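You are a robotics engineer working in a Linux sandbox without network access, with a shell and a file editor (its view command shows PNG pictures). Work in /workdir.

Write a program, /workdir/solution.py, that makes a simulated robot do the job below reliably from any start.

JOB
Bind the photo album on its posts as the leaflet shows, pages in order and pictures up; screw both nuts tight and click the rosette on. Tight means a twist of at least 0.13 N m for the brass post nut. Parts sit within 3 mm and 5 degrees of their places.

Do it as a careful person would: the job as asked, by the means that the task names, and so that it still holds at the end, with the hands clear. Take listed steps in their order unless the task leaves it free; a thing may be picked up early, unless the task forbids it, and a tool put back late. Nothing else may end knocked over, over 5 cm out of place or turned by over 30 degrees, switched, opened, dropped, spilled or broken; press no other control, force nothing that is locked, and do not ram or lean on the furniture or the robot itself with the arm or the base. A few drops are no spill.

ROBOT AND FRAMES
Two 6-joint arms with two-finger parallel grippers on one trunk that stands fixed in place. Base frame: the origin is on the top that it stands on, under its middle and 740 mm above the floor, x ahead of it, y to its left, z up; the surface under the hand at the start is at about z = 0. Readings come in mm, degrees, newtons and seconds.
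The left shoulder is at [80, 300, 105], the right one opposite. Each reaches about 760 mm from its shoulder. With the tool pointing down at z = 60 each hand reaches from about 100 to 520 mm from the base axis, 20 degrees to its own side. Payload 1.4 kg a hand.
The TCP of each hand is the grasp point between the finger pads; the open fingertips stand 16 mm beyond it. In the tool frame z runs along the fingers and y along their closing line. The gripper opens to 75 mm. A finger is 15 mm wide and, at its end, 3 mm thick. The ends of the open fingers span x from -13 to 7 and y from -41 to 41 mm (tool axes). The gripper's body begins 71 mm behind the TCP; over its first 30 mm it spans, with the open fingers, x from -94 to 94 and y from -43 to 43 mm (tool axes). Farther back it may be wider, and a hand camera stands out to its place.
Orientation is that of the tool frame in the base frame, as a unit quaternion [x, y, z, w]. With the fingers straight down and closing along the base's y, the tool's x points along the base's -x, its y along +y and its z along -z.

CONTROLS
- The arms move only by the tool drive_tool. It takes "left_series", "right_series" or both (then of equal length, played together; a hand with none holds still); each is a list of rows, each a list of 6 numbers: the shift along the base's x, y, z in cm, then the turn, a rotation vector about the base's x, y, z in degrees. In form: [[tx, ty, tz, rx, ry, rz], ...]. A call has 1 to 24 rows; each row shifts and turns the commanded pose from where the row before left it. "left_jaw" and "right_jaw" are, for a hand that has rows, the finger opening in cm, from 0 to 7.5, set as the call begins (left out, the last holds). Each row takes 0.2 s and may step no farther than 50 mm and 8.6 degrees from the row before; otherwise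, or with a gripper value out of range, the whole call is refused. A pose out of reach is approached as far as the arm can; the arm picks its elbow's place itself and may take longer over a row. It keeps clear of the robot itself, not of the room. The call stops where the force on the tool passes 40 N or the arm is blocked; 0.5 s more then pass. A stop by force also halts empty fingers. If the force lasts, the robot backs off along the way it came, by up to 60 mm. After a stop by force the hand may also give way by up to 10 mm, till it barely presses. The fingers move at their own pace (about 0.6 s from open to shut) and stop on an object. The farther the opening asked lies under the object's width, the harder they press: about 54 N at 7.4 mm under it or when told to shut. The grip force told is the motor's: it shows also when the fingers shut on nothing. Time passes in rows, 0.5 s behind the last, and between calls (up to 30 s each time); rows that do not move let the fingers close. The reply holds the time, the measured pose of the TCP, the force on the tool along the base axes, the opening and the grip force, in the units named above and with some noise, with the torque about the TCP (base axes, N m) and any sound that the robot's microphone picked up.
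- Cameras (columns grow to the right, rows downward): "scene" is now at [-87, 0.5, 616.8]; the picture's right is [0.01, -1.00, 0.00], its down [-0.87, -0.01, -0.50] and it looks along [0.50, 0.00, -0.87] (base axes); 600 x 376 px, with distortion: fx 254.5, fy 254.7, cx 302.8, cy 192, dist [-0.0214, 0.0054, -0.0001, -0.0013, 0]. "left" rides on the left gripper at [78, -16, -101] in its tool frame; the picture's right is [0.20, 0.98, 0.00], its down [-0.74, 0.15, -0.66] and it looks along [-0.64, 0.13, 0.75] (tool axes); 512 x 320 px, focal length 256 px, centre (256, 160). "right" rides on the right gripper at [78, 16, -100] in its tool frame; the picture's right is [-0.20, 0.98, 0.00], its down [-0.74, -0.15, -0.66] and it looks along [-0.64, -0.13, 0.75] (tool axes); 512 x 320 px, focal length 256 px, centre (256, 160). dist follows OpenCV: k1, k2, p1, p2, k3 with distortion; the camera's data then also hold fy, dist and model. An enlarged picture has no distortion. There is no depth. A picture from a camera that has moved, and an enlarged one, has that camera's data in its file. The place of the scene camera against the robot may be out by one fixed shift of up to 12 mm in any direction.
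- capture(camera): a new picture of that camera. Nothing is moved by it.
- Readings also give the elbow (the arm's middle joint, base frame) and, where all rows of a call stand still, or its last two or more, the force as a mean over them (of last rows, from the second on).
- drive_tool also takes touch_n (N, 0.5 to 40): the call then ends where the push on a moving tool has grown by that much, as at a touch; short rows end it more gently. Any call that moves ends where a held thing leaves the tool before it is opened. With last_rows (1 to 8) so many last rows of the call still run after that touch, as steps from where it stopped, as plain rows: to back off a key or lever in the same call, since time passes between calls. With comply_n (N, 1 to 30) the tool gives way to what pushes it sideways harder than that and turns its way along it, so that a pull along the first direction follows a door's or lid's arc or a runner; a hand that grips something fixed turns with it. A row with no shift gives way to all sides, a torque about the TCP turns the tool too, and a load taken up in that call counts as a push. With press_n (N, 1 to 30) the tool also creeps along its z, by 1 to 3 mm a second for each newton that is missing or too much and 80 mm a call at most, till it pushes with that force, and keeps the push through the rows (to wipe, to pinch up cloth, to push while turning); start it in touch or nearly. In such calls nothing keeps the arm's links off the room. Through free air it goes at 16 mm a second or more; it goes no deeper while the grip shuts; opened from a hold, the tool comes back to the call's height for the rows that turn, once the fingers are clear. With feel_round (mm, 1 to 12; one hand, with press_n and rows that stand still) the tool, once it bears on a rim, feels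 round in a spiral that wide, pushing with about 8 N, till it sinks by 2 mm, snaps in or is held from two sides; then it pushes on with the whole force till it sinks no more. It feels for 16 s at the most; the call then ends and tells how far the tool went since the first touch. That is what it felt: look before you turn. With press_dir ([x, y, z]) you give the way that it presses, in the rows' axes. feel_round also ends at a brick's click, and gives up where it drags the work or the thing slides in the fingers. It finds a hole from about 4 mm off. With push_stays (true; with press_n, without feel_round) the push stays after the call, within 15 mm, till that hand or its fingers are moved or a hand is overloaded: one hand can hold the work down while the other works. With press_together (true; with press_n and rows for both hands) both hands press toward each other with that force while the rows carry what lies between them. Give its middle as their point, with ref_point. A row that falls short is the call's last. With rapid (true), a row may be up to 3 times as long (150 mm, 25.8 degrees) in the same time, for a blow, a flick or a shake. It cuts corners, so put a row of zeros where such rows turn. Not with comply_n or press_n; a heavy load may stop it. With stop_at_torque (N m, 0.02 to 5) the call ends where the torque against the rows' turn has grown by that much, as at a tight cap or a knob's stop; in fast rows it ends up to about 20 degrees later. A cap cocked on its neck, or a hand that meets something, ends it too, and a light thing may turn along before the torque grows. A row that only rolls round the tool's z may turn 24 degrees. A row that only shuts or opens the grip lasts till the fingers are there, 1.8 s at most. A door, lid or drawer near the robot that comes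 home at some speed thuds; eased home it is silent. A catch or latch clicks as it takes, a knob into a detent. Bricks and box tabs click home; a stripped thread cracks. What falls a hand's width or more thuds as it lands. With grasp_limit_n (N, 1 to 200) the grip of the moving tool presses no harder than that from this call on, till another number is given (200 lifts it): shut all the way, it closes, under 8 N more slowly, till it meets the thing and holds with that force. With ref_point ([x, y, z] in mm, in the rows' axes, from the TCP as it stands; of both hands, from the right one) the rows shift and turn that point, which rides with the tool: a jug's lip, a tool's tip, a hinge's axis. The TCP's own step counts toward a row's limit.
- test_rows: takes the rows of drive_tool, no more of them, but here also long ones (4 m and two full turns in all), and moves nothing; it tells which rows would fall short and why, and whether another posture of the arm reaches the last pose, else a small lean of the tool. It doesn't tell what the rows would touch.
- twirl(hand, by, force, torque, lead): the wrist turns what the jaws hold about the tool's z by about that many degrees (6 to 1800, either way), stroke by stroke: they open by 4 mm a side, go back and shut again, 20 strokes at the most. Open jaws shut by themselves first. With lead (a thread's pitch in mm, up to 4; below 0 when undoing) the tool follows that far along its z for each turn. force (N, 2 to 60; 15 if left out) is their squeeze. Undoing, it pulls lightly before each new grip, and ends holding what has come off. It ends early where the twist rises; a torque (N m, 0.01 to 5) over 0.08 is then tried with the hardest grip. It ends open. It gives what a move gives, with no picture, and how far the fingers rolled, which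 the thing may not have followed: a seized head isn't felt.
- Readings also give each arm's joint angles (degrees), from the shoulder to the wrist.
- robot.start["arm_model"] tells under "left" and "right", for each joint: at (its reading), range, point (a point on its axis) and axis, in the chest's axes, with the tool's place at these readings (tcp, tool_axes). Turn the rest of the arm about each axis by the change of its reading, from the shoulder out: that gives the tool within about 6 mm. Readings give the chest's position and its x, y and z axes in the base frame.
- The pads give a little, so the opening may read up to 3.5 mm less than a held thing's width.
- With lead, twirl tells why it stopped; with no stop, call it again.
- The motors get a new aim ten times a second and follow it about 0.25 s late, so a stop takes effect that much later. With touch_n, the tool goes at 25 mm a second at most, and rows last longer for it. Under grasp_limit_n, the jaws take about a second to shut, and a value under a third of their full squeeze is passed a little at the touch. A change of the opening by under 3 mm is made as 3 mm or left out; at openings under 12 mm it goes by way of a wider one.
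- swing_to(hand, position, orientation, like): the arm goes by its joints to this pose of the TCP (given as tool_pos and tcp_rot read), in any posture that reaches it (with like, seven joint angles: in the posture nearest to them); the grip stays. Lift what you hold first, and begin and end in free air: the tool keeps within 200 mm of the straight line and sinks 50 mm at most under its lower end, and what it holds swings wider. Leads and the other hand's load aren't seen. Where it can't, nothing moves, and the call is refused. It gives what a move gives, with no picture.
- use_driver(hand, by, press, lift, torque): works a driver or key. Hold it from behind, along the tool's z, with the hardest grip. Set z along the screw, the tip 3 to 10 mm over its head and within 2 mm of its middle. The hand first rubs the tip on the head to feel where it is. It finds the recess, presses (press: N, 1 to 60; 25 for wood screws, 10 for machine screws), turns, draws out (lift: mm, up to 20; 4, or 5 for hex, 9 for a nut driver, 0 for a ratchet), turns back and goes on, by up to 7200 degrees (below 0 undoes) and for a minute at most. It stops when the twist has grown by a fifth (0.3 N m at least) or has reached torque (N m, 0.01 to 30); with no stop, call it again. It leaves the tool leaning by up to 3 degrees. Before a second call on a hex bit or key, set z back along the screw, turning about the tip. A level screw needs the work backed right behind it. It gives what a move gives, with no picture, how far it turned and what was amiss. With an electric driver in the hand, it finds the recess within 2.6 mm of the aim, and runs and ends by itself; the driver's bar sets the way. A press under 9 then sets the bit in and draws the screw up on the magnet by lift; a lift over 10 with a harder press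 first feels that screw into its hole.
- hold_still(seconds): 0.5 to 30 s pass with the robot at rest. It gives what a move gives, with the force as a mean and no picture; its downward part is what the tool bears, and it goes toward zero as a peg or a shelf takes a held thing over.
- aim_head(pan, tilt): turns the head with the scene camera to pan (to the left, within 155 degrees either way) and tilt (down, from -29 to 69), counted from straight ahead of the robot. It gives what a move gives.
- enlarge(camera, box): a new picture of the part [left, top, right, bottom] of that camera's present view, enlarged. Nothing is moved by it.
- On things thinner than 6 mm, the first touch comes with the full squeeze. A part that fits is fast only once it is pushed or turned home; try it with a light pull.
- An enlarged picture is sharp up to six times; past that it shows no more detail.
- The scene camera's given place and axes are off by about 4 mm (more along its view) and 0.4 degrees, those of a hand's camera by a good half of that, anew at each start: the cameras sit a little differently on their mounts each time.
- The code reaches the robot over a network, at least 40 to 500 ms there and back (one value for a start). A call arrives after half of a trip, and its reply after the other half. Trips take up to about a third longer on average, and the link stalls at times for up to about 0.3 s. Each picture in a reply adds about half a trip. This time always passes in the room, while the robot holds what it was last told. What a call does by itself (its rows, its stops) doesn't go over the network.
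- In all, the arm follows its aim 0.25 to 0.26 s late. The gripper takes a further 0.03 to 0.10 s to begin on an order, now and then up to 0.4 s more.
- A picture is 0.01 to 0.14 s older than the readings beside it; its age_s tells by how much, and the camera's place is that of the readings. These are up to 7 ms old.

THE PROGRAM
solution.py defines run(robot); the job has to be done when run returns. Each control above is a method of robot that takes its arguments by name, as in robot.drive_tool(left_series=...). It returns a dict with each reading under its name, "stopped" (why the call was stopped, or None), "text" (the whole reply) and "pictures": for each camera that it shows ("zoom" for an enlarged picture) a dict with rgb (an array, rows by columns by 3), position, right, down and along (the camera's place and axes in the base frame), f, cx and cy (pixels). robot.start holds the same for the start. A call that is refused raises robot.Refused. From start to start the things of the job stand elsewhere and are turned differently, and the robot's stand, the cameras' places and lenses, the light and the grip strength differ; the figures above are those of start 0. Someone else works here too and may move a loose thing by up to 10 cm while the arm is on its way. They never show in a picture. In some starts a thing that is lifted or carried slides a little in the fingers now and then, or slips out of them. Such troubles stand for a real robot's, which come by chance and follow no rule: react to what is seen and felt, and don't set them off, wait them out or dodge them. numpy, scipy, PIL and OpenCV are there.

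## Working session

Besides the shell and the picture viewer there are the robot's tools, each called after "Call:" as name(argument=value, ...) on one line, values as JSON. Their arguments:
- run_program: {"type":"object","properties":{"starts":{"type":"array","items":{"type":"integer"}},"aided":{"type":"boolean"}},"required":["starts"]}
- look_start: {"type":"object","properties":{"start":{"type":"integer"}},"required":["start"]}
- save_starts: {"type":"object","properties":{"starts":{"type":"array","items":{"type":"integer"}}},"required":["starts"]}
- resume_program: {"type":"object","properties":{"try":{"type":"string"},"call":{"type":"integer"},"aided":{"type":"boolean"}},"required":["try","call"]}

Start 0 reads:
time_s: 0.0
left_tool_pos: [396.7, 297.1, 132.7]
left_tcp_rot: [-0.003, 1.0, -0.002, -0.002]
left_force: [-0.3, -0.4, -0.2]
left_torque: [-0.02, -0.01, -0.04]
left_finger_gap: 75.0
left_grip_force: 0.0
left_joint angles: [0.3, 24.8, 0.0, 72.5, 82.9, 89.7, 0.5]
left_elbow: [190.9, 298.9, 344.9]
right_tool_pos: [398.2, -297.7, 131.1]
right_tcp_rot: [0.002, 1.0, 0.002, 0.001]
right_force: [-1.6, 1.3, 0.0]
right_torque: [-0.02, -0.03, -0.02]
right_finger_gap: 75.0
right_grip_force: 0.1
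right_joint angles: [0.2, 24.8, 0.0, 72.8, 82.2, 89.8, 0.4]
right_elbow: [191.0, -299.0, 345.2]
chest position: [-0.0, -0.0, 105.1]
chest axes: [[1.0, 0.0, 0.0], [0.0, 1.0, 0.0], [0.0, 0.0, 1.0]]
head pan, tilt: [0.4, 60.2]
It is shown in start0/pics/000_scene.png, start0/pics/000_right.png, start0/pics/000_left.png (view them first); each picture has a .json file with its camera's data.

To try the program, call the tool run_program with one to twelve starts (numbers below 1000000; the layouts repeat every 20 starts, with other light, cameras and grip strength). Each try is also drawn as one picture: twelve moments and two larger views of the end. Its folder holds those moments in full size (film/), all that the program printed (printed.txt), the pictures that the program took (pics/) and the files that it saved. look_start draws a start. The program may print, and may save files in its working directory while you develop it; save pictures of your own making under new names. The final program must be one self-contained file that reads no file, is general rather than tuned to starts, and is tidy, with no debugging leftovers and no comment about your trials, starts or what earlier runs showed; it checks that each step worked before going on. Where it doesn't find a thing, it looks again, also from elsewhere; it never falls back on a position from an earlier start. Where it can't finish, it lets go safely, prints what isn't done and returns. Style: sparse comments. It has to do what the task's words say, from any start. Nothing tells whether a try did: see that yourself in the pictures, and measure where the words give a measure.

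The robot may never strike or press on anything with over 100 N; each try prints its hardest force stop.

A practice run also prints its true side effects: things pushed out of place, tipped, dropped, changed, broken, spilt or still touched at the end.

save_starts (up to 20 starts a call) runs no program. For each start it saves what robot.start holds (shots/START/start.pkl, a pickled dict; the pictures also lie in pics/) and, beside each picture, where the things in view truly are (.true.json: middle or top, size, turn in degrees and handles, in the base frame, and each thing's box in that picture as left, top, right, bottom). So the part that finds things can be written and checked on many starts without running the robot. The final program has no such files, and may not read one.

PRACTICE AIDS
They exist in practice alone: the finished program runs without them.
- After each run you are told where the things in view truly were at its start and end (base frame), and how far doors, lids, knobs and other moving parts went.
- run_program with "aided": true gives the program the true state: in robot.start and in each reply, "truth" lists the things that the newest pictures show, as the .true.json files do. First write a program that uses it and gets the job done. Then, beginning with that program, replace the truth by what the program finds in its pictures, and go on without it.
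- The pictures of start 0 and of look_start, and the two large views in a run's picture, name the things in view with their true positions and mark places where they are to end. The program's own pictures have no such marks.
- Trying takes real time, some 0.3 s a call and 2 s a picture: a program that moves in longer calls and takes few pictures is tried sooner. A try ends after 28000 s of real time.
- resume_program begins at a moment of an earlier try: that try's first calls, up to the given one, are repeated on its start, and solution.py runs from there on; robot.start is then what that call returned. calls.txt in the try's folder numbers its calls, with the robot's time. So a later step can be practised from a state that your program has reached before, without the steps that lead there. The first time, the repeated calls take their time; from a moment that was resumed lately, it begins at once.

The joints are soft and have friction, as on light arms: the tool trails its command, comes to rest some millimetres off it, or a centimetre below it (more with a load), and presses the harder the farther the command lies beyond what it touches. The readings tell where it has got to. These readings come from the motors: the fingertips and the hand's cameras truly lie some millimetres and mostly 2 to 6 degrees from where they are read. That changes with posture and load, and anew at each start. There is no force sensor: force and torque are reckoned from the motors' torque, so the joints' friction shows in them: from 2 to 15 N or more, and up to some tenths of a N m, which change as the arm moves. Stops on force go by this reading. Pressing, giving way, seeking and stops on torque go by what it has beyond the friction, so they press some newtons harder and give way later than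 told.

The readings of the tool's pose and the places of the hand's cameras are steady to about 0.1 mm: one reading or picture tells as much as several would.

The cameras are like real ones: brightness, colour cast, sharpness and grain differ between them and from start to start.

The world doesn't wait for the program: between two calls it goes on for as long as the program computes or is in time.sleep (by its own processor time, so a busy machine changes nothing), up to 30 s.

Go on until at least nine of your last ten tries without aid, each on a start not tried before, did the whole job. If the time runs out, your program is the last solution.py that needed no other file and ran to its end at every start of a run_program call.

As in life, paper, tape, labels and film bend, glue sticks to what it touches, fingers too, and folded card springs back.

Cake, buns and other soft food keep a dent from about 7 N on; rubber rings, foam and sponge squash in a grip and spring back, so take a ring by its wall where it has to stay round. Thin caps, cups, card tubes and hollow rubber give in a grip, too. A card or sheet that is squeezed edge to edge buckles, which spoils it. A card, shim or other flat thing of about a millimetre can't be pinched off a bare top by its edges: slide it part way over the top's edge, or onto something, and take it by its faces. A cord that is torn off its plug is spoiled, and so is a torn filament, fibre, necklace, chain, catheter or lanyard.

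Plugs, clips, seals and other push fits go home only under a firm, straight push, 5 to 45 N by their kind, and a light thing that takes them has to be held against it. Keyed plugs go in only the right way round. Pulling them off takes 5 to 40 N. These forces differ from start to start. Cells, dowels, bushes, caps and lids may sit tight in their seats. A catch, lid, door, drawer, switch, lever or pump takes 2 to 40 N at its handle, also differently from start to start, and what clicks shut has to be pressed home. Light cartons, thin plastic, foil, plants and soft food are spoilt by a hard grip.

```bash
cd /workdir; ls -laR . | head -50; cat start0/pics/*.json; nproc; python3 -c "import cv2,scipy,numpy;print(cv2.__version__,scipy.__version__,numpy.__version__)"
```

```text
.:
total 16
drwxr-xr-x  4 agent agent 4096 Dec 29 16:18 .
drwxr-xr-x 22 root  root  4096 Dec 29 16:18 ..
drwxr-xr-x  2 agent agent 4096 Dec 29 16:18 pics
drwxr-xr-x  3 agent agent 4096 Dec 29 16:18 start0

./pics:
total 8
drwxr-xr-x 2 agent agent 4096 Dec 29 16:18 .
drwxr-xr-x 4 agent agent 4096 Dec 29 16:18 ..

./start0:
total 12
drwxr-xr-x 3 agent agent 4096 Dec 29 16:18 .
drwxr-xr-x 4 agent agent 4096 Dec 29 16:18 ..
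drwxr-xr-x 2 agent agent 4096 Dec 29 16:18 pics

./start0/pics:
total 848
drwxr-xr-x 2 agent agent   4096 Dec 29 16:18 .
drwxr-xr-x 3 agent agent   4096 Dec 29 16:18 ..
-rw-r--r-- 1 agent agent    194 Jan  1  1970 000_left.json
-rw-r--r-- 1 agent agent 201988 Jan  1  1970 000_left.png
-rw-r--r-- 1 agent agent    196 Jan  1  1970 000_right.json
-rw-r--r-- 1 agent agent 250008 Jan  1  1970 000_right.png
-rw-r--r-- 1 agent agent    270 Jan  1  1970 000_scene.json
-rw-r--r-- 1 agent agent 387105 Jan  1  1970 000_scene.png
{"position": [318.8, 282.0, 234.3], "right": [-0.2075, 0.9783, -0.0032], "down": [0.7411, 0.1593, 0.6522], "along": [0.6386, 0.133, -0.758], "f": 255.9, "cx": 256.0, "cy": 160.0, "age_s": 0.033}{"position": [319.9, -282.3, 231.4], "right": [0.2055, 0.9787, 0.0045], "down": [0.7374, -0.1578, 0.6568], "along": [0.6435, -0.1317, -0.7541], "f": 255.9, "cx": 256.0, "cy": 160.0, "age_s": 0.04}{"position": [-87.0, 0.5, 616.8], "right": [0.0071, -1.0, 0.0], "down": [-0.8678, -0.0062, -0.4969], "along": [0.4969, 0.0035, -0.8678], "f": 254.5, "cx": 302.8, "cy": 192.0, "fy": 254.7, "dist": [-0.0214, 0.0054, -0.0001, -0.0013, 0], "model": "radial", "age_s": 0.024}2
4.12.0 1.16.1 2.3.5
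```

View /workdir/start0/pics/000_scene.png

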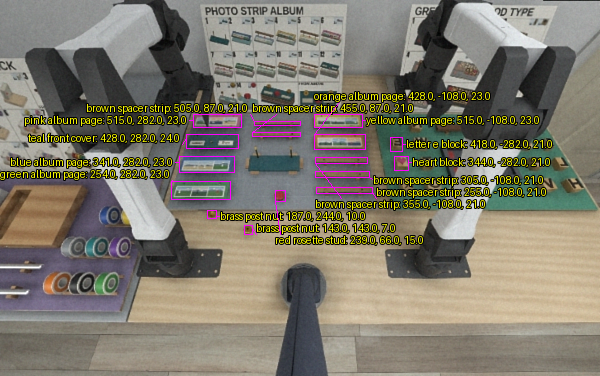

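View /workdir/start0/pics/000_right.png

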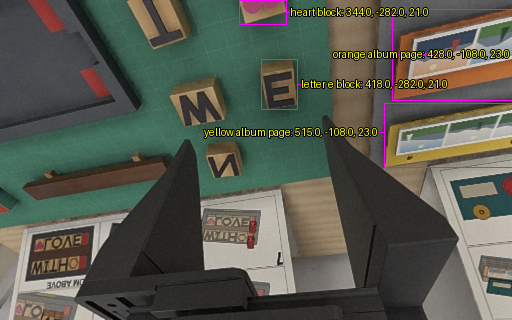

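View /workdir/start0/pics/000_left.png

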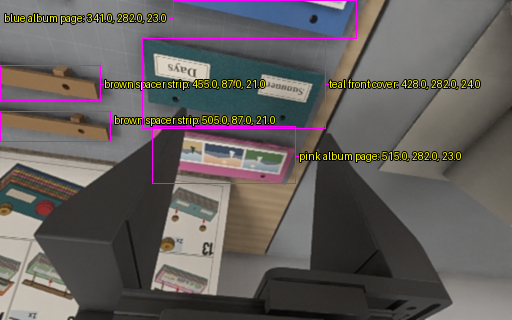

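Call:
save_starts(starts=[0,1,2,3,4,5,6,7,8,9,10,11,12,13,14,15,16,17,18,19])

```text
shots/0: start.pkl, pics/000_scene.true.json, pics/000_right.true.json, pics/000_left.true.json
shots/1: start.pkl, pics/000_scene.true.json, pics/000_right.true.json, pics/000_left.true.json
shots/2: start.pkl, pics/000_scene.true.json, pics/000_right.true.json, pics/000_left.true.json
shots/3: start.pkl, pics/000_scene.true.json, pics/000_right.true.json, pics/000_left.true.json
shots/4: start.pkl, pics/000_scene.true.json, pics/000_right.true.json, pics/000_left.true.json
shots/5: start.pkl, pics/000_scene.true.json, pics/000_right.true.json, pics/000_left.true.json
shots/6: start.pkl, pics/000_scene.true.json, pics/000_right.true.json, pics/000_left.true.json
shots/7: start.pkl, pics/000_scene.true.json, pics/000_right.true.json, pics/000_left.true.json
shots/8: start.pkl, pics/000_scene.true.json, pics/000_right.true.json, pics/000_left.true.json
shots/9: start.pkl, pics/000_scene.true.json, pics/000_right.true.json, pics/000_left.true.json
shots/10: start.pkl, pics/000_scene.true.json, pics/000_right.true.json, pics/000_left.true.json
shots/11: start.pkl, pics/000_scene.true.json, pics/000_right.true.json, pics/000_left.true.json
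shots/12: start.pkl, pics/000_scene.true.json, pics/000_right.true.json, pics/000_left.true.json
shots/13: start.pkl, pics/000_scene.true.json, pics/000_right.true.json, pics/000_left.true.json
shots/14: start.pkl, pics/000_scene.true.json, pics/000_right.true.json, pics/000_left.true.json
shots/15: start.pkl, pics/000_scene.true.json, pics/000_right.true.json, pics/000_left.true.json
shots/16: start.pkl, pics/000_scene.true.json, pics/000_right.true.json, pics/000_left.true.json
shots/17: start.pkl, pics/000_scene.true.json, pics/000_right.true.json, pics/000_left.true.json
shots/18: start.pkl, pics/000_scene.true.json, pics/000_right.true.json, pics/000_left.true.json
shots/19: start.pkl, pics/000_scene.true.json, pics/000_right.true.json, pics/000_left.true.json
```

Call:
look_start(start=1)

```text
time_s: 0.0
left_tool_pos: [398.1, 297.3, 135.2]
left_tcp_rot: [-0.002, 1.0, -0.003, 0.001]
left_force: [-0.2, 0.0, -0.4]
left_torque: [0.0, -0.01, 0.04]
left_finger_gap: 75.0
left_grip_force: 0.0
left_joint angles: [0.3, 24.9, 0.0, 71.7, 83.2, 89.7, 0.5]
left_elbow: [191.1, 299.1, 344.0]
right_tool_pos: [399.3, -298.1, 130.9]
right_tcp_rot: [-0.004, 1.0, 0.003, 0.003]
right_force: [0.0, 0.5, 0.5]
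right_torque: [0.0, -0.03, 0.02]
right_finger_gap: 75.0
right_grip_force: 0.0
right_joint angles: [0.2, 24.8, 0.0, 72.9, 81.9, 89.7, -0.3]
right_elbow: [191.0, -298.9, 344.9]
chest position: [0.2, -0.1, 104.9]
chest axes: [[1.0, 0.0, 0.0], [0.0, 1.0, 0.0], [0.0, 0.0, 1.0]]
head pan, tilt: [19.4, 52.5]
pictures: runs/002_start1/pics/000_scene.png, runs/002_start1/pics/000_right.png, runs/002_start1/pics/000_left.png
```

```bash
cd /workdir; ls -R shots/0 runs; python3 -c "
import json
for c in ['scene','left','right']:
    d=json.load(open(f'shots/0/pics/000_{c}.true.json'))
    print(c, type(d))
    for t in (d if isinstance(d,list) else d.items()): print(t)
import pickle
s=pickle.load(open('shots/0/start.pkl','rb'))
for k,v in s.items():
    if k!='pictures': print(k,repr(v))
    else:
        for c,p in v.items(): print(c,{a:(b if a!='rgb' else b.shape) for a,b in p.items()})
"
```

```text
runs:
002_start1

runs/002_start1:
pics

runs/002_start1/pics:
000_left.json
000_left.png
000_right.json
000_right.png
000_scene.json
000_scene.png

shots/0:
pics
start.pkl

shots/0/pics:
000_left.json
000_left.png
000_left.true.json
000_right.json
000_right.png
000_right.true.json
000_scene.json
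000_scene.png
000_scene.true.json
scene <class 'dict'>
('time_s', 0.0)
('things', [{'name': 'blue album page', 'centre': [341.0, 282.0, 23.0], 'size': [150.0, 56.0, 7.0], 'yaw': -90.0, 'tilt': 0, 'foot_top_z': [19.0, 26.0], 'box': [179, 156, 234, 172]}, {'name': 'brown spacer strip', 'centre': [255.0, -108.0, 21.0], 'size': [150.0, 16.0, 4.0], 'yaw': -90.0, 'tilt': 0, 'foot_top_z': [19.0, 23.0], 'box': [316, 187, 372, 193]}, {'name': 'yellow album page', 'centre': [515.0, -108.0, 23.0], 'size': [150.0, 56.0, 7.0], 'yaw': -90.0, 'tilt': 0, 'foot_top_z': [19.0, 26.0], 'box': [314, 114, 362, 127]}, {'name': 'brown spacer strip', 'centre': [305.0, -108.0, 21.0], 'size': [150.0, 16.0, 4.0], 'yaw': -90.0, 'tilt': 0, 'foot_top_z': [19.0, 23.0], 'box': [315, 171, 369, 177]}, {'name': 'pink album page', 'centre': [515.0, 282.0, 23.0], 'size': [150.0, 56.0, 7.0], 'yaw': -90.0, 'tilt': 0, 'foot_top_z': [19.0, 26.0], 'box': [193, 114, 241, 127]}, {'name': 'brown spacer strip', 'centre': [355.0, -108.0, 21.0], 'size': [150.0, 16.0, 4.0], 'yaw': -90.0, 'tilt': 0, 'foot_top_z': [19.0, 23.0], 'box': [315, 157, 367, 163]}, {'name': 'green album page', 'centre': [254.0, 282.0, 23.0], 'size': [150.0, 56.0, 7.0], 'yaw': -90.0, 'tilt': 0, 'foot_top_z': [19.0, 26.0], 'box': [171, 181, 230, 199]}, {'name': 'brown spacer strip', 'centre': [455.0, 87.0, 21.0], 'size': [150.0, 16.0, 4.0], 'yaw': -90.0, 'tilt': 0, 'foot_top_z': [19.0, 23.0], 'box': [252, 132, 300, 136]}, {'name': 'orange album page', 'centre': [428.0, -108.0, 23.0], 'size': [150.0, 56.0, 7.0], 'yaw': -90.0, 'tilt': 0, 'foot_top_z': [19.0, 26.0], 'box': [314, 134, 365, 149]}, {'name': 'brown spacer strip', 'centre': [505.0, 87.0, 21.0], 'size': [150.0, 16.0, 4.0], 'yaw': -90.0, 'tilt': 0, 'foot_top_z': [19.0, 23.0], 'box': [254, 121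, 300, 125]}, {'name': 'teal front cover', 'centre': [428.0, 282.0, 24.0], 'size': [150.0, 56.0, 10.0], 'yaw': -90.0, 'tilt': 0, 'foot_top_z': [19.0, 29.0], 'box': [186, 134, 238, 148]}, {'name': 'brass post nut', 'centre': [187.0, 244.0, 10.0], 'size': [21.0, 21.0, 14.0], 'yaw': -90.0, 'tilt': 90, 'foot_top_z': [-3.0, 23.0], 'box': [207, 210, 216, 218]}, {'name': 'brass post nut', 'centre': [143.0, 143.0, 7.0], 'size': [21.0, 21.0, 14.0], 'yaw': 139.0, 'tilt': 0, 'foot_top_z': [0.0, 14.0], 'box': [244, 225, 252, 234]}, {'name': 'red rosette stud', 'centre': [239.0, 66.0, 15.0], 'size': [28.0, 28.0, 12.0], 'yaw': -153.0, 'tilt': 0, 'foot_top_z': [9.0, 21.0], 'box': [275, 190, 285, 201]}, {'name': 'letter e block', 'centre': [418.0, -282.0, 21.0], 'size': [27.0, 34.0, 23.0], 'yaw': -93.0, 'tilt': 0, 'foot_top_z': [9.0, 32.0], 'box': [390, 137, 402, 151]}, {'name': 'heart block', 'centre': [344.0, -282.0, 21.0], 'size': [30.0, 34.0, 23.0], 'yaw': -89.0, 'tilt': 0, 'foot_top_z': [9.0, 32.0], 'box': [394, 156, 408, 170]}])
left <class 'dict'>
('time_s', 0.0)
('things', [{'name': 'blue album page', 'centre': [341.0, 282.0, 23.0], 'size': [150.0, 56.0, 7.0], 'yaw': -90.0, 'tilt': 0, 'foot_top_z': [19.0, 26.0], 'box': [173, 0, 356, 38]}, {'name': 'brown spacer strip', 'centre': [255.0, -108.0, 21.0], 'size': [150.0, 16.0, 4.0], 'yaw': -90.0, 'tilt': 0, 'foot_top_z': [19.0, 23.0]}, {'name': 'yellow album page', 'centre': [515.0, -108.0, 23.0], 'size': [150.0, 56.0, 7.0], 'yaw': -90.0, 'tilt': 0, 'foot_top_z': [19.0, 26.0]}, {'name': 'brown spacer strip', 'centre': [305.0, -108.0, 21.0], 'size': [150.0, 16.0, 4.0], 'yaw': -90.0, 'tilt': 0, 'foot_top_z': [19.0, 23.0]}, {'name': 'pink album page', 'centre': [515.0, 282.0, 23.0], 'size': [150.0, 56.0, 7.0], 'yaw': -90.0, 'tilt': 0,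 'foot_top_z': [19.0, 26.0], 'box': [152, 126, 295, 183]}, {'name': 'brown spacer strip', 'centre': [355.0, -108.0, 21.0], 'size': [150.0, 16.0, 4.0], 'yaw': -90.0, 'tilt': 0, 'foot_top_z': [19.0, 23.0]}, {'name': 'green album page', 'centre': [254.0, 282.0, 23.0], 'size': [150.0, 56.0, 7.0], 'yaw': -90.0, 'tilt': 0, 'foot_top_z': [19.0, 26.0]}, {'name': 'brown spacer strip', 'centre': [455.0, 87.0, 21.0], 'size': [150.0, 16.0, 4.0], 'yaw': -90.0, 'tilt': 0, 'foot_top_z': [19.0, 23.0], 'box': [0, 65, 100, 100]}, {'name': 'orange album page', 'centre': [428.0, -108.0, 23.0], 'size': [150.0, 56.0, 7.0], 'yaw': -90.0, 'tilt': 0, 'foot_top_z': [19.0, 26.0]}, {'name': 'brown spacer strip', 'centre': [505.0, 87.0, 21.0], 'size': [150.0, 16.0, 4.0], 'yaw': -90.0, 'tilt': 0, 'foot_top_z': [19.0, 23.0], 'box': [0, 111, 110, 141]}, {'name': 'teal front cover', 'centre': [428.0, 282.0, 24.0], 'size': [150.0, 56.0, 10.0], 'yaw': -90.0, 'tilt': 0, 'foot_top_z': [19.0, 29.0], 'box': [142, 38, 325, 128]}, {'name': 'brass post nut', 'centre': [187.0, 244.0, 10.0], 'size': [21.0, 21.0, 14.0], 'yaw': -90.0, 'tilt': 90, 'foot_top_z': [-3.0, 23.0]}, {'name': 'brass post nut', 'centre': [143.0, 143.0, 7.0], 'size': [21.0, 21.0, 14.0], 'yaw': 139.0, 'tilt': 0, 'foot_top_z': [0.0, 14.0]}, {'name': 'red rosette stud', 'centre': [239.0, 66.0, 15.0], 'size': [28.0, 28.0, 12.0], 'yaw': -153.0, 'tilt': 0, 'foot_top_z': [9.0, 21.0]}, {'name': 'letter e block', 'centre': [418.0, -282.0, 21.0], 'size': [27.0, 34.0, 23.0], 'yaw': -93.0, 'tilt': 0, 'foot_top_z': [9.0, 32.0]}, {'name': 'heart block', 'centre': [344.0, -282.0, 21.0], 'size': [30.0, 34.0, 23.0], 'yaw': -89.0, 'tilt': 0, 'foot_top_z': [9.0, 32.0]}])
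right <class 'dict'>
('time_s', 0.0)
('things', [{'name': 'blue album page', 'centre': [341.0, 282.0, 23.0], 'size': [150.0, 56.0, 7.0], 'yaw': -90.0, 'tilt': 0, 'foot_top_z': [19.0, 26.0]}, {'name': 'brown spacer strip', 'centre': [255.0, -108.0, 21.0], 'size': [150.0, 16.0, 4.0], 'yaw': -90.0, 'tilt': 0, 'foot_top_z': [19.0, 23.0]}, {'name': 'yellow album page', 'centre': [515.0, -108.0, 23.0], 'size': [150.0, 56.0, 7.0], 'yaw': -90.0, 'tilt': 0, 'foot_top_z': [19.0, 26.0], 'box': [384, 103, 512, 167]}, {'name': 'brown spacer strip', 'centre': [305.0, -108.0, 21.0], 'size': [150.0, 16.0, 4.0], 'yaw': -90.0, 'tilt': 0, 'foot_top_z': [19.0, 23.0]}, {'name': 'pink album page', 'centre': [515.0, 282.0, 23.0], 'size': [150.0, 56.0, 7.0], 'yaw': -90.0, 'tilt': 0, 'foot_top_z': [19.0, 26.0]}, {'name': 'brown spacer strip', 'centre': [355.0, -108.0, 21.0], 'size': [150.0, 16.0, 4.0], 'yaw': -90.0, 'tilt': 0, 'foot_top_z': [19.0, 23.0]}, {'name': 'green album page', 'centre': [254.0, 282.0, 23.0], 'size': [150.0, 56.0, 7.0], 'yaw': -90.0, 'tilt': 0, 'foot_top_z': [19.0, 26.0]}, {'name': 'brown spacer strip', 'centre': [455.0, 87.0, 21.0], 'size': [150.0, 16.0, 4.0], 'yaw': -90.0, 'tilt': 0, 'foot_top_z': [19.0, 23.0]}, {'name': 'orange album page', 'centre': [428.0, -108.0, 23.0], 'size': [150.0, 56.0, 7.0], 'yaw': -90.0, 'tilt': 0, 'foot_top_z': [19.0, 26.0], 'box': [392, 9, 512, 100]}, {'name': 'brown spacer strip', 'centre': [505.0, 87.0, 21.0], 'size': [150.0, 16.0, 4.0], 'yaw': -90.0, 'tilt': 0, 'foot_top_z': [19.0, 23.0]}, {'name': 'teal front cover', 'centre': [428.0, 282.0, 24.0], 'size': [150.0, 56.0, 10.0], 'yaw': -90.0, 'tilt': 0, 'foot_top_z': [19.0, 29.0]}, {'name': 'brass post nut', 'centre': [187.0, 244.0, 10.0], 'size': [21.0, 21.0, 14.0], 'yaw': -90.0, 'tilt':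 90, 'foot_top_z': [-3.0, 23.0]}, {'name': 'brass post nut', 'centre': [143.0, 143.0, 7.0], 'size': [21.0, 21.0, 14.0], 'yaw': 139.0, 'tilt': 0, 'foot_top_z': [0.0, 14.0]}, {'name': 'red rosette stud', 'centre': [239.0, 66.0, 15.0], 'size': [28.0, 28.0, 12.0], 'yaw': -153.0, 'tilt': 0, 'foot_top_z': [9.0, 21.0]}, {'name': 'letter e block', 'centre': [418.0, -282.0, 21.0], 'size': [27.0, 34.0, 23.0], 'yaw': -93.0, 'tilt': 0, 'foot_top_z': [9.0, 32.0], 'box': [261, 59, 297, 109]}, {'name': 'heart block', 'centre': [344.0, -282.0, 21.0], 'size': [30.0, 34.0, 23.0], 'yaw': -89.0, 'tilt': 0, 'foot_top_z': [9.0, 32.0], 'box': [239, 0, 286, 24]}])
stopped None
text 'time_s: 0.0\nleft_tool_pos: [396.7, 297.1, 132.7]\nleft_tcp_rot: [-0.003, 1.0, -0.002, -0.002]\nleft_force: [-0.3, -0.4, -0.2]\nleft_torque: [-0.02, -0.01, -0.04]\nleft_finger_gap: 75.0\nleft_grip_force: 0.0\nleft_joint angles: [0.3, 24.8, 0.0, 72.5, 82.9, 89.7, 0.5]\nleft_elbow: [190.9, 298.9, 344.9]\nright_tool_pos: [398.2, -297.7, 131.1]\nright_tcp_rot: [0.002, 1.0, 0.002, 0.001]\nright_force: [-1.6, 1.3, 0.0]\nright_torque: [-0.02, -0.03, -0.02]\nright_finger_gap: 75.0\nright_grip_force: 0.1\nright_joint angles: [0.2, 24.8, 0.0, 72.8, 82.2, 89.8, 0.4]\nright_elbow: [191.0, -299.0, 345.2]\nchest position: [-0.0, -0.0, 105.1]\nchest axes: [[1.0, 0.0, 0.0], [0.0, 1.0, 0.0], [0.0, 0.0, 1.0]]\nhead pan, tilt: [0.4, 60.2]'
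time_s 0.0
left_tool_pos [396.7, 297.1, 132.7]
left_tcp_rot [-0.003, 1.0, -0.002, -0.002]
left_force [-0.3, -0.4, -0.2]
left_torque [-0.02, -0.01, -0.04]
left_finger_gap 75.0
left_grip_force 0.0
left_joint angles [0.3, 24.8, 0.0, 72.5, 82.9, 89.7, 0.5]
left_elbow [190.9, 298.9, 344.9]
right_tool_pos [398.2, -297.7, 131.1]
right_tcp_rot [0.002, 1.0, 0.002, 0.001]
right_force [-1.6, 1.3, 0.0]
right_torque [-0.02, -0.03, -0.02]
right_finger_gap 75.0
right_grip_force 0.1
right_joint angles [0.2, 24.8, 0.0, 72.8, 82.2, 89.8, 0.4]
right_elbow [191.0, -299.0, 345.2]
chest position [-0.0, -0.0, 105.1]
chest axes [[1.0, 0.0, 0.0], [0.0, 1.0, 0.0], [0.0, 0.0, 1.0]]
head pan, tilt [0.4, 60.2]
scene {'position': array([-8.700e+01,  5.000e-01,  6.168e+02]), 'right': array([ 0.0071, -1.    ,  0.    ]), 'down': array([-0.8678, -0.0062, -0.4969]), 'along': array([ 0.4969,  0.0035, -0.8678]), 'f': 254.5, 'cx': 302.8, 'cy': 192.0, 'fy': 254.7, 'dist': array([-0.0214,  0.0054, -0.0001, -0.0013,  0.    ]), 'model': 'radial', 'age_s': 0.024, 'rgb': (376, 600, 3)}
right {'position': array([ 319.9, -282.3,  231.4]), 'right': array([0.2055, 0.9787, 0.0045]), 'down': array([ 0.7374, -0.1578,  0.6568]), 'along': array([ 0.6435, -0.1317, -0.7541]), 'f': 255.9, 'cx': 256.0, 'cy': 160.0, 'age_s': 0.04, 'rgb': (320, 512, 3)}
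left {'position': array([318.8, 282. , 234.3]), 'right': array([-0.2075,  0.9783, -0.0032]), 'down': array([0.7411, 0.1593, 0.6522]), 'along': array([ 0.6386,  0.133 , -0.758 ]), 'f': 255.9, 'cx': 256.0, 'cy': 160.0, 'age_s': 0.033, 'rgb': (320, 512, 3)}
arm_model {'left': {'at': [0.27, 24.85, 0.0, 72.49, 82.87, 89.73, 0.53], 'range': [[-148.0, 173.0], [-88.0, 118.0], [0.0, 0.0], [2.0, 175.0], [-88.0, 88.0], [2.0, 178.0], [-118.0, 118.0]], 'point': [[60.0, 300.0, -40.9], [80.0, 299.9, 0.0], [80.0, 299.9, 0.0], [190.9, 299.4, 239.6], [441.6, 298.2, 267.8], [480.8, 298.0, 193.7], [441.2, 298.0, 158.5]], 'axis': [[0.0, 0.0, -1.0], [0.0047, 1.0, 0.0], [0.0, 0.0, 0.0], [0.0047, 1.0, 0.0], [0.0047, 1.0, 0.0], [1.0, -0.0047, -0.0037], [0.0037, 0.0047, 1.0]], 'slides': [False, False, False, False, False, False, False], 'tcp': [396.7, 297.2, 27.7], 'tool_axes': [[-1.0, -0.0045, 0.0037], [-0.0045, 1.0, -0.0047], [-0.0037, -0.0047, -1.0]]}, 'right': {'at': [0.24, 24.84, 0.0, 72.8, 82.23, 89.8, 0.42], 'range': [[-148.0, 173.0], [-88.0, 118.0], [0.0, 0.0], [2.0, 175.0], [-88.0, 88.0], [2.0, 178.0], [-118.0, 118.0]], 'point': [[60.0, -300.0, -40.9], [80.0, -299.9, 0.0], [80.0, -299.9, 0.0], [190.9, -299.4, 239.6], [441.7, -298.4, 266.5], [481.4, -298.2, 192.6], [442.0, -298.3, 157.2]], 'axis': [[0.0, 0.0, 1.0], [-0.0042, 1.0, 0.0], [0.0, 0.0, 0.0], [-0.0042, 1.0, 0.0], [-0.0042, 1.0, 0.0], [-1.0, -0.0042, -0.0022], [0.0022, 0.0035, -1.0]], 'slides': [False, False, False, False, False, False, False], 'tcp': [398.2, -297.7, 26.1], 'tool_axes': [[-1.0, 0.0031, -0.0022], [0.0031, 1.0, 0.0035], [0.0022, 0.0035, -1.0]]}}
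```

View /workdir/runs/002_start1/pics/000_scene.png

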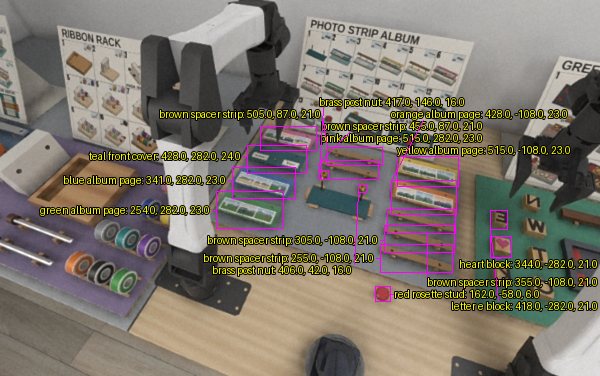

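```bash
cd /workdir; python3 -c "
import json,pickle
for i in range(20):
    d=json.load(open(f'shots/{i}/pics/000_scene.true.json'))
    s=pickle.load(open(f'shots/{i}/start.pkl','rb'))
    print('==',i,s['head pan, tilt'],s['chest position'],s['pictures']['scene']['position'], s['left_tool_pos'],s['right_tool_pos'], [k for k in d if k not in('time_s','things')])
    for t in sorted(d['things'],key=lambda t:(t['name'],t['centre'])):
        print('   ',t['name'],t['centre'],t['yaw'],t['tilt'],t['foot_top_z'], [k for k in t if k not in ('name','centre','yaw','tilt','size','box','foot_top_z')])
" > /tmp/lay.txt; head -75 /tmp/lay.txt; grep -E "==|nut|rosette" /tmp/lay.txt;  grep -vE "==|nut|rosette" /tmp/lay.txt | sort | uniq -c
python3 -c "
from PIL import Image
for k in range(2):
  W=Image.new('RGB',(1800,376*4))
  for i in range(10):
    W.paste(Image.open(f'shots/{k*10+i}/pics/000_scene.png'),(600*(i%3),376*(i//3)))
  W.save(f'/tmp/all{k}.png')
"
```

```text
== 0 [0.4, 60.2] [-0.0, -0.0, 105.1] [-8.700e+01  5.000e-01  6.168e+02] [396.7, 297.1, 132.7] [398.2, -297.7, 131.1] []
    blue album page [341.0, 282.0, 23.0] -90.0 0 [19.0, 26.0] []
    brass post nut [143.0, 143.0, 7.0] 139.0 0 [0.0, 14.0] []
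    brass post nut [187.0, 244.0, 10.0] -90.0 90 [-3.0, 23.0] []
    brown spacer strip [255.0, -108.0, 21.0] -90.0 0 [19.0, 23.0] []
    brown spacer strip [305.0, -108.0, 21.0] -90.0 0 [19.0, 23.0] []
    brown spacer strip [355.0, -108.0, 21.0] -90.0 0 [19.0, 23.0] []
    brown spacer strip [455.0, 87.0, 21.0] -90.0 0 [19.0, 23.0] []
    brown spacer strip [505.0, 87.0, 21.0] -90.0 0 [19.0, 23.0] []
    green album page [254.0, 282.0, 23.0] -90.0 0 [19.0, 26.0] []
    heart block [344.0, -282.0, 21.0] -89.0 0 [9.0, 32.0] []
    letter e block [418.0, -282.0, 21.0] -93.0 0 [9.0, 32.0] []
    orange album page [428.0, -108.0, 23.0] -90.0 0 [19.0, 26.0] []
    pink album page [515.0, 282.0, 23.0] -90.0 0 [19.0, 26.0] []
    red rosette stud [239.0, 66.0, 15.0] -153.0 0 [9.0, 21.0] []
    teal front cover [428.0, 282.0, 24.0] -90.0 0 [19.0, 29.0] []
    yellow album page [515.0, -108.0, 23.0] -90.0 0 [19.0, 26.0] []
== 1 [19.4, 52.5] [0.2, -0.1, 104.9] [-81.9  27.5 627.4] [398.1, 297.3, 135.2] [399.3, -298.1, 130.9] []
    blue album page [341.0, 282.0, 23.0] -90.0 0 [19.0, 26.0] []
    brass post nut [406.0, 42.0, 16.0] -19.0 0 [9.0, 23.0] []
    brass post nut [417.0, 146.0, 16.0] 123.0 0 [9.0, 23.0] []
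    brown spacer strip [255.0, -108.0, 21.0] -90.0 0 [19.0, 23.0] []
    brown spacer strip [305.0, -108.0, 21.0] -90.0 0 [19.0, 23.0] []
    brown spacer strip [355.0, -108.0, 21.0] -90.0 0 [19.0, 23.0] []
    brown spacer strip [455.0, 87.0, 21.0] -90.0 0 [19.0, 23.0] []
    brown spacer strip [505.0, 87.0, 21.0] -90.0 0 [19.0, 23.0] []
    green album page [254.0, 282.0, 23.0] -90.0 0 [19.0, 26.0] []
    heart block [344.0, -282.0, 21.0] -89.0 0 [9.0, 32.0] []
    letter e block [418.0, -282.0, 21.0] -93.0 0 [9.0, 32.0] []
    orange album page [428.0, -108.0, 23.0] -90.0 0 [19.0, 26.0] []
    pink album page [515.0, 282.0, 23.0] -90.0 0 [19.0, 26.0] []
    red rosette stud [162.0, -58.0, 6.0] -163.0 0 [0.0, 12.0] []
    teal front cover [428.0, 282.0, 24.0] -90.0 0 [19.0, 29.0] []
    yellow album page [515.0, -108.0, 23.0] -90.0 0 [19.0, 26.0] []
== 2 [25.8, 47.7] [-0.0, 0.0, 105.0] [-80.8  38.3 634.5] [397.8, 297.0, 132.0] [398.5, -297.7, 131.1] []
    blue album page [341.0, 282.0, 23.0] -90.0 0 [19.0, 26.0] []
    brass post nut [136.0, 124.0, 7.0] -26.0 0 [0.0, 14.0] []
    brass post nut [273.0, 5.0, 16.0] 86.0 0 [9.0, 23.0] []
    brown spacer strip [255.0, -108.0, 21.0] -90.0 0 [19.0, 23.0] []
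    brown spacer strip [305.0, -108.0, 21.0] -90.0 0 [19.0, 23.0] []
    brown spacer strip [355.0, -108.0, 21.0] -90.0 0 [19.0, 23.0] []
    brown spacer strip [455.0, 87.0, 21.0] -90.0 0 [19.0, 23.0] []
    brown spacer strip [505.0, 87.0, 21.0] -90.0 0 [19.0, 23.0] []
    green album page [254.0, 282.0, 23.0] -90.0 0 [19.0, 26.0] []
    heart block [344.0, -282.0, 21.0] -89.0 0 [9.0, 32.0] []
    letter e block [418.0, -282.0, 21.0] -93.0 0 [9.0, 32.0] []
    orange album page [428.0, -108.0, 23.0] -90.0 0 [19.0, 26.0] []
    pink album page [515.0, 282.0, 23.0] -90.0 0 [19.0, 26.0] []
    red rosette stud [217.0, 64.0, 15.0] 91.0 0 [9.0, 21.0] []
    teal front cover [428.0, 282.0, 24.0] -90.0 0 [19.0, 29.0] []
    yellow album page [515.0, -108.0, 23.0] -90.0 0 [19.0, 26.0] []
== 3 [24.9, 49.3] [0.1, 0.1, 104.9] [-81.8  36.3 632. ] [398.9, 296.9, 131.6] [398.0, -297.5, 130.9] []
    blue album page [341.0, 282.0, 23.0] -90.0 0 [19.0, 26.0] []
    brass post nut [217.0, 35.0, 16.0] -146.0 0 [9.0, 23.0] []
    brass post nut [218.0, -8.0, 16.0] 121.0 0 [9.0, 23.0] []
    brown spacer strip [255.0, -108.0, 21.0] -90.0 0 [19.0, 23.0] []
    brown spacer strip [305.0, -108.0, 21.0] -90.0 0 [19.0, 23.0] []
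    brown spacer strip [355.0, -108.0, 21.0] -90.0 0 [19.0, 23.0] []
    brown spacer strip [455.0, 87.0, 21.0] -90.0 0 [19.0, 23.0] []
    brown spacer strip [505.0, 87.0, 21.0] -90.0 0 [19.0, 23.0] []
    green album page [254.0, 282.0, 23.0] -90.0 0 [19.0, 26.0] []
    heart block [344.0, -282.0, 21.0] -89.0 0 [9.0, 32.0] []
    letter e block [418.0, -282.0, 21.0] -93.0 0 [9.0, 32.0] []
    orange album page [428.0, -108.0, 23.0] -90.0 0 [19.0, 26.0] []
    pink album page [515.0, 282.0, 23.0] -90.0 0 [19.0, 26.0] []
    red rosette stud [132.0, 161.0, 6.0] 73.0 0 [0.0, 12.0] []
    teal front cover [428.0, 282.0, 24.0] -90.0 0 [19.0, 29.0] []
    yellow album page [515.0, -108.0, 23.0] -90.0 0 [19.0, 26.0] []
== 4 [4.7, 59.2] [-0.1, 0.2, 105.0] [-86.    6.2 618. ] [399.0, 297.0, 126.7] [397.8, -297.4, 131.0] []
    blue album page [341.0, 282.0, 23.0] -90.0 0 [19.0, 26.0] []
    brass post nut [139.0, -68.0, 7.0] -41.0 0 [0.0, 14.0] []
    brass post nut [202.0, -13.0, 16.0] 118.0 0 [9.0, 23.0] []
    brown spacer strip [255.0, -108.0, 21.0] -90.0 0 [19.0, 23.0] []
    brown spacer strip [305.0, -108.0, 21.0] -90.0 0 [19.0, 23.0] []
    brown spacer strip [355.0, -108.0, 21.0] -90.0 0 [19.0, 23.0] []
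== 0 [0.4, 60.2] [-0.0, -0.0, 105.1] [-8.700e+01  5.000e-01  6.168e+02] [396.7, 297.1, 132.7] [398.2, -297.7, 131.1] []
    brass post nut [143.0, 143.0, 7.0] 139.0 0 [0.0, 14.0] []
    brass post nut [187.0, 244.0, 10.0] -90.0 90 [-3.0, 23.0] []
    red rosette stud [239.0, 66.0, 15.0] -153.0 0 [9.0, 21.0] []
== 1 [19.4, 52.5] [0.2, -0.1, 104.9] [-81.9  27.5 627.4] [398.1, 297.3, 135.2] [399.3, -298.1, 130.9] []
    brass post nut [406.0, 42.0, 16.0] -19.0 0 [9.0, 23.0] []
    brass post nut [417.0, 146.0, 16.0] 123.0 0 [9.0, 23.0] []
    red rosette stud [162.0, -58.0, 6.0] -163.0 0 [0.0, 12.0] []
== 2 [25.8, 47.7] [-0.0, 0.0, 105.0] [-80.8  38.3 634.5] [397.8, 297.0, 132.0] [398.5, -297.7, 131.1] []
    brass post nut [136.0, 124.0, 7.0] -26.0 0 [0.0, 14.0] []
    brass post nut [273.0, 5.0, 16.0] 86.0 0 [9.0, 23.0] []
    red rosette stud [217.0, 64.0, 15.0] 91.0 0 [9.0, 21.0] []
== 3 [24.9, 49.3] [0.1, 0.1, 104.9] [-81.8  36.3 632. ] [398.9, 296.9, 131.6] [398.0, -297.5, 130.9] []
    brass post nut [217.0, 35.0, 16.0] -146.0 0 [9.0, 23.0] []
    brass post nut [218.0, -8.0, 16.0] 121.0 0 [9.0, 23.0] []
    red rosette stud [132.0, 161.0, 6.0] 73.0 0 [0.0, 12.0] []
== 4 [4.7, 59.2] [-0.1, 0.2, 105.0] [-86.    6.2 618. ] [399.0, 297.0, 126.7] [397.8, -297.4, 131.0] []
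    brass post nut [139.0, -68.0, 7.0] -41.0 0 [0.0, 14.0] []
    brass post nut [202.0, -13.0, 16.0] 118.0 0 [9.0, 23.0] []
    red rosette stud [195.0, 83.0, 13.0] 104.0 36 [-2.0, 28.0] []
== 5 [23.3, 56.5] [-0.0, -0.0, 104.8] [-88.5  30.9 621.8] [398.2, 297.3, 135.8] [399.4, -297.5, 131.0] []
    brass post nut [123.0, -18.0, 7.0] 163.0 0 [0.0, 14.0] []
    brass post nut [147.0, 60.0, 7.0] 19.0 0 [0.0, 14.0] []
    red rosette stud [236.0, 22.0, 15.0] 78.0 0 [9.0, 21.0] []
== 6 [18.3, 62.4] [0.0, 0.0, 105.0] [-93.6  22.  614. ] [397.2, 297.8, 122.1] [399.4, -297.9, 131.1] []
    brass post nut [91.0, 82.0, 7.0] 12.0 0 [0.0, 14.0] []
    brass post nut [239.0, 256.0, 16.0] 104.0 0 [9.0, 23.0] []
    red rosette stud [175.0, 58.0, 6.0] 102.0 0 [0.0, 12.0] []
== 7 [4.3, 56.1] [-0.1, -0.1, 105.1] [-81.9   5.9 622.3] [397.9, 297.0, 137.3] [397.8, -297.3, 131.0] []
    brass post nut [102.0, 176.0, 7.0] 30.0 0 [0.0, 14.0] []
    brass post nut [233.0, 161.0, 16.0] 57.0 0 [9.0, 23.0] []
    red rosette stud [116.0, 55.0, 6.0] -49.0 0 [0.0, 12.0] []
== 8 [23.0, 55.4] [0.1, 0.1, 105.2] [-87.1  31.  623.3] [397.0, 297.2, 132.1] [398.5, -298.0, 131.2] []
    brass post nut [98.0, 20.0, 7.0] 13.0 0 [0.0, 14.0] []
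    brass post nut [235.0, 187.0, 16.0] 126.0 0 [9.0, 23.0] []
    red rosette stud [151.0, 46.0, 15.0] -76.0 0 [9.0, 21.0] []
== 9 [25.0, 49.0] [0.1, 0.1, 104.9] [-81.6  36.6 632.5] [399.9, 297.3, 117.1] [399.1, -298.1, 130.9] []
    brass post nut [162.0, 134.0, 16.0] 23.0 0 [9.0, 23.0] []
    brass post nut [231.0, 200.0, 16.0] -19.0 0 [9.0, 23.0] []
    red rosette stud [365.0, 198.0, 15.0] 31.0 0 [9.0, 21.0] []
== 10 [42.1, 53.3] [-0.0, 0.0, 104.9] [-99.4  54.8 626.2] [158.4, 539.9, 131.6] [398.8, -297.5, 131.0] []
    brass post nut [74.0, 446.0, 7.0] -21.0 0 [0.0, 14.0] []
    brass post nut [298.0, 345.0, 16.0] -178.0 0 [9.0, 23.0] []
    red rosette stud [291.0, 289.0, 15.0] 30.0 0 [9.0, 21.0] []
== 11 [18.1, 51.7] [0.0, -0.1, 105.1] [-80.5  25.9 628.5] [397.7, 297.3, 131.2] [399.9, -297.8, 131.1] []
    brass post nut [187.0, -126.0, 10.0] 91.0 90 [-5.0, 25.0] []
    brass post nut [277.0, 97.0, 16.0] -40.0 0 [9.0, 23.0] []
    red rosette stud [410.0, 146.0, 15.0] -8.0 0 [9.0, 21.0] []
== 12 [20.4, 46.8] [0.1, -0.1, 105.0] [-76.7  31.  635.9] [397.9, 297.1, 132.5] [399.0, -297.4, 131.4] []
    brass post nut [204.0, -148.0, 16.0] -167.0 0 [9.0, 23.0] []
    brass post nut [206.0, -13.0, 16.0] 26.0 0 [9.0, 23.0] []
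    red rosette stud [192.0, 183.0, 12.0] -130.0 28 [-3.0, 26.0] []
== 13 [24.0, 58.3] [0.1, -0.1, 105.0] [-91.   30.8 619.3] [399.1, 297.2, 123.9] [398.1, -297.6, 131.3] []
    brass post nut [177.0, 243.0, 7.0] -30.0 0 [0.0, 14.0] []
    brass post nut [272.0, 76.0, 16.0] 33.0 0 [9.0, 23.0] []
    red rosette stud [75.0, -105.0, 6.0] 173.0 0 [0.0, 12.0] []
== 14 [2.8, 55.9] [0.0, 0.0, 105.1] [-81.6   3.8 622.5] [399.1, 297.3, 122.3] [399.2, -297.2, 131.2] []
    brass post nut [168.0, 292.0, 7.0] 41.0 180 [0.0, 14.0] []
    brass post nut [250.0, 234.0, 16.0] -1.0 0 [9.0, 23.0] []
    red rosette stud [115.0, 108.0, 6.0] 70.0 0 [0.0, 12.0] []
== 15 [4.6, 59.6] [0.0, -0.1, 104.9] [-86.3   5.9 617.7] [398.2, 297.5, 135.2] [397.9, -296.9, 130.6] []
    brass post nut [175.0, 113.0, 7.0] 140.0 0 [0.0, 14.0] []
    brass post nut [286.0, 99.0, 16.0] -144.0 0 [9.0, 23.0] []
    red rosette stud [85.0, -94.0, 6.0] 11.0 0 [0.0, 12.0] []
== 16 [2.0, 61.6] [-0.1, -0.1, 105.0] [-89.    2.4 615.1] [399.1, 297.4, 131.9] [398.1, -298.1, 131.2] []
    brass post nut [201.0, 14.0, 16.0] 161.0 0 [9.0, 23.0] []
    brass post nut [405.0, 99.0, 16.0] 71.0 0 [9.0, 23.0] []
    red rosette stud [82.0, 62.0, 6.0] -62.0 0 [0.0, 12.0] []
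== 17 [25.5, 59.8] [0.0, 0.2, 104.9] [-93.6  31.7 617.4] [399.1, 297.2, 118.9] [398.5, -297.8, 131.4] []
    brass post nut [187.0, -99.0, 10.0] -88.0 90 [-3.0, 23.0] []
    brass post nut [406.0, 128.0, 16.0] 126.0 0 [9.0, 23.0] []
    red rosette stud [144.0, 162.0, 6.0] 116.0 0 [0.0, 12.0] []
== 18 [32.5, 55.5] [-0.1, 0.1, 104.9] [-93.4  42.4 623. ] [399.4, 297.7, 131.7] [398.3, -297.5, 131.2] []
    brass post nut [150.0, 266.0, 7.0] -58.0 0 [0.0, 14.0] []
    brass post nut [156.0, -12.0, 7.0] 51.0 0 [0.0, 14.0] []
== 19 [10.2, 50.3] [-0.1, -0.1, 105.1] [-76.1  15.1 630.6] [400.0, 297.5, 109.6] [398.8, -298.2, 131.4] []
    brass post nut [244.0, 171.0, 16.0] -116.0 0 [9.0, 23.0] []
    brass post nut [490.0, 120.0, 16.0] 123.0 0 [9.0, 23.0] []
    red rosette stud [158.0, -92.0, 15.0] -63.0 0 [9.0, 21.0] []
      3     blue album page [291.0, 332.0, 23.0] -90.0 0 [19.0, 26.0] []
     13     blue album page [341.0, 282.0, 23.0] -90.0 0 [19.0, 26.0] []
      1     blue album page [341.0, 332.0, 23.0] -90.0 0 [19.0, 26.0] []
      2     blue album page [341.0, 382.0, 23.0] -90.0 0 [19.0, 26.0] []
      1     blue album page [341.0, 482.0, 23.0] -90.0 0 [19.0, 26.0] []
      3     brown spacer strip [205.0, -58.0, 21.0] -90.0 0 [19.0, 23.0] []
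     13     brown spacer strip [255.0, -108.0, 21.0] -90.0 0 [19.0, 23.0] []
      4     brown spacer strip [255.0, -58.0, 21.0] -90.0 0 [19.0, 23.0] []
      2     brown spacer strip [255.0, -8.0, 21.0] -90.0 0 [19.0, 23.0] []
      1     brown spacer strip [255.0, 92.0, 21.0] -90.0 0 [19.0, 23.0] []
     13     brown spacer strip [305.0, -108.0, 21.0] -90.0 0 [19.0, 23.0] []
      4     brown spacer strip [305.0, -58.0, 21.0] -90.0 0 [19.0, 23.0] []
      2     brown spacer strip [305.0, -8.0, 21.0] -90.0 0 [19.0, 23.0] []
      1     brown spacer strip [305.0, 92.0, 21.0] -90.0 0 [19.0, 23.0] []
     13     brown spacer strip [355.0, -108.0, 21.0] -90.0 0 [19.0, 23.0] []
      1     brown spacer strip [355.0, -58.0, 21.0] -90.0 0 [19.0, 23.0] []
      2     brown spacer strip [355.0, -8.0, 21.0] -90.0 0 [19.0, 23.0] []
      1     brown spacer strip [355.0, 92.0, 21.0] -90.0 0 [19.0, 23.0] []
      3     brown spacer strip [405.0, 137.0, 21.0] -90.0 0 [19.0, 23.0] []
      4     brown spacer strip [455.0, 137.0, 21.0] -90.0 0 [19.0, 23.0] []
      2     brown spacer strip [455.0, 187.0, 21.0] -90.0 0 [19.0, 23.0] []
      1     brown spacer strip [455.0, 287.0, 21.0] -90.0 0 [19.0, 23.0] []
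     13     brown spacer strip [455.0, 87.0, 21.0] -90.0 0 [19.0, 23.0] []
      1     brown spacer strip [505.0, 137.0, 21.0] -90.0 0 [19.0, 23.0] []
      2     brown spacer strip [505.0, 187.0, 21.0] -90.0 0 [19.0, 23.0] []
      1     brown spacer strip [505.0, 287.0, 21.0] -90.0 0 [19.0, 23.0] []
     13     brown spacer strip [505.0, 87.0, 21.0] -90.0 0 [19.0, 23.0] []
      3     green album page [204.0, 332.0, 23.0] -90.0 0 [19.0, 26.0] []
     13     green album page [254.0, 282.0, 23.0] -90.0 0 [19.0, 26.0] []
      1     green album page [254.0, 332.0, 23.0] -90.0 0 [19.0, 26.0] []
      2     green album page [254.0, 382.0, 23.0] -90.0 0 [19.0, 26.0] []
      1     green album page [254.0, 482.0, 23.0] -90.0 0 [19.0, 26.0] []
      1     green project board [380.0, -317.0, 9.0] -90.0 0 [0.0, 17.0] []
     13     heart block [344.0, -282.0, 21.0] -89.0 0 [9.0, 32.0] []
      1     iron chase [350.0, -317.0, 17.0] -90.0 0 [9.0, 25.0] []
     13     letter e block [418.0, -282.0, 21.0] -93.0 0 [9.0, 32.0] []
      3     letter n block [442.0, -307.0, 21.0] -95.0 0 [9.0, 32.0] []
      1     letter n block [492.0, -257.0, 21.0] -95.0 0 [9.0, 32.0] []
      2     letter t block [344.0, -257.0, 21.0] -87.0 0 [9.0, 32.0] []
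      1     letter t block [344.0, -307.0, 21.0] -87.0 0 [9.0, 32.0] []
      3     letter w block [368.0, -307.0, 21.0] -91.0 0 [9.0, 32.0] []
      2     letter w block [418.0, -257.0, 21.0] -91.0 0 [9.0, 32.0] []
      1     letter w block [418.0, -307.0, 21.0] -91.0 0 [9.0, 32.0] []
      3     orange album page [378.0, -58.0, 23.0] -90.0 0 [19.0, 26.0] []
     13     orange album page [428.0, -108.0, 23.0] -90.0 0 [19.0, 26.0] []
      1     orange album page [428.0, -58.0, 23.0] -90.0 0 [19.0, 26.0] []
      2     orange album page [428.0, -8.0, 23.0] -90.0 0 [19.0, 26.0] []
      1     orange album page [428.0, 92.0, 23.0] -90.0 0 [19.0, 26.0] []
      3     pink album page [465.0, 332.0, 23.0] -90.0 0 [19.0, 26.0] []
     13     pink album page [515.0, 282.0, 23.0] -90.0 0 [19.0, 26.0] []
      1     pink album page [515.0, 332.0, 23.0] -90.0 0 [19.0, 26.0] []
      2     pink album page [515.0, 382.0, 23.0] -90.0 0 [19.0, 26.0] []
      1     pink album page [515.0, 482.0, 23.0] -90.0 0 [19.0, 26.0] []
      3     teal front cover [378.0, 332.0, 24.0] -90.0 0 [19.0, 29.0] []
     13     teal front cover [428.0, 282.0, 24.0] -90.0 0 [19.0, 29.0] []
      1     teal front cover [428.0, 332.0, 24.0] -90.0 0 [19.0, 29.0] []
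      2     teal front cover [428.0, 382.0, 24.0] -90.0 0 [19.0, 29.0] []
      1     teal front cover [428.0, 482.0, 24.0] -90.0 0 [19.0, 29.0] []
      3     yellow album page [465.0, -58.0, 23.0] -90.0 0 [19.0, 26.0] []
     13     yellow album page [515.0, -108.0, 23.0] -90.0 0 [19.0, 26.0] []
      1     yellow album page [515.0, -58.0, 23.0] -90.0 0 [19.0, 26.0] []
      2     yellow album page [515.0, -8.0, 23.0] -90.0 0 [19.0, 26.0] []
      1     yellow album page [515.0, 92.0, 23.0] -90.0 0 [19.0, 26.0] []
```

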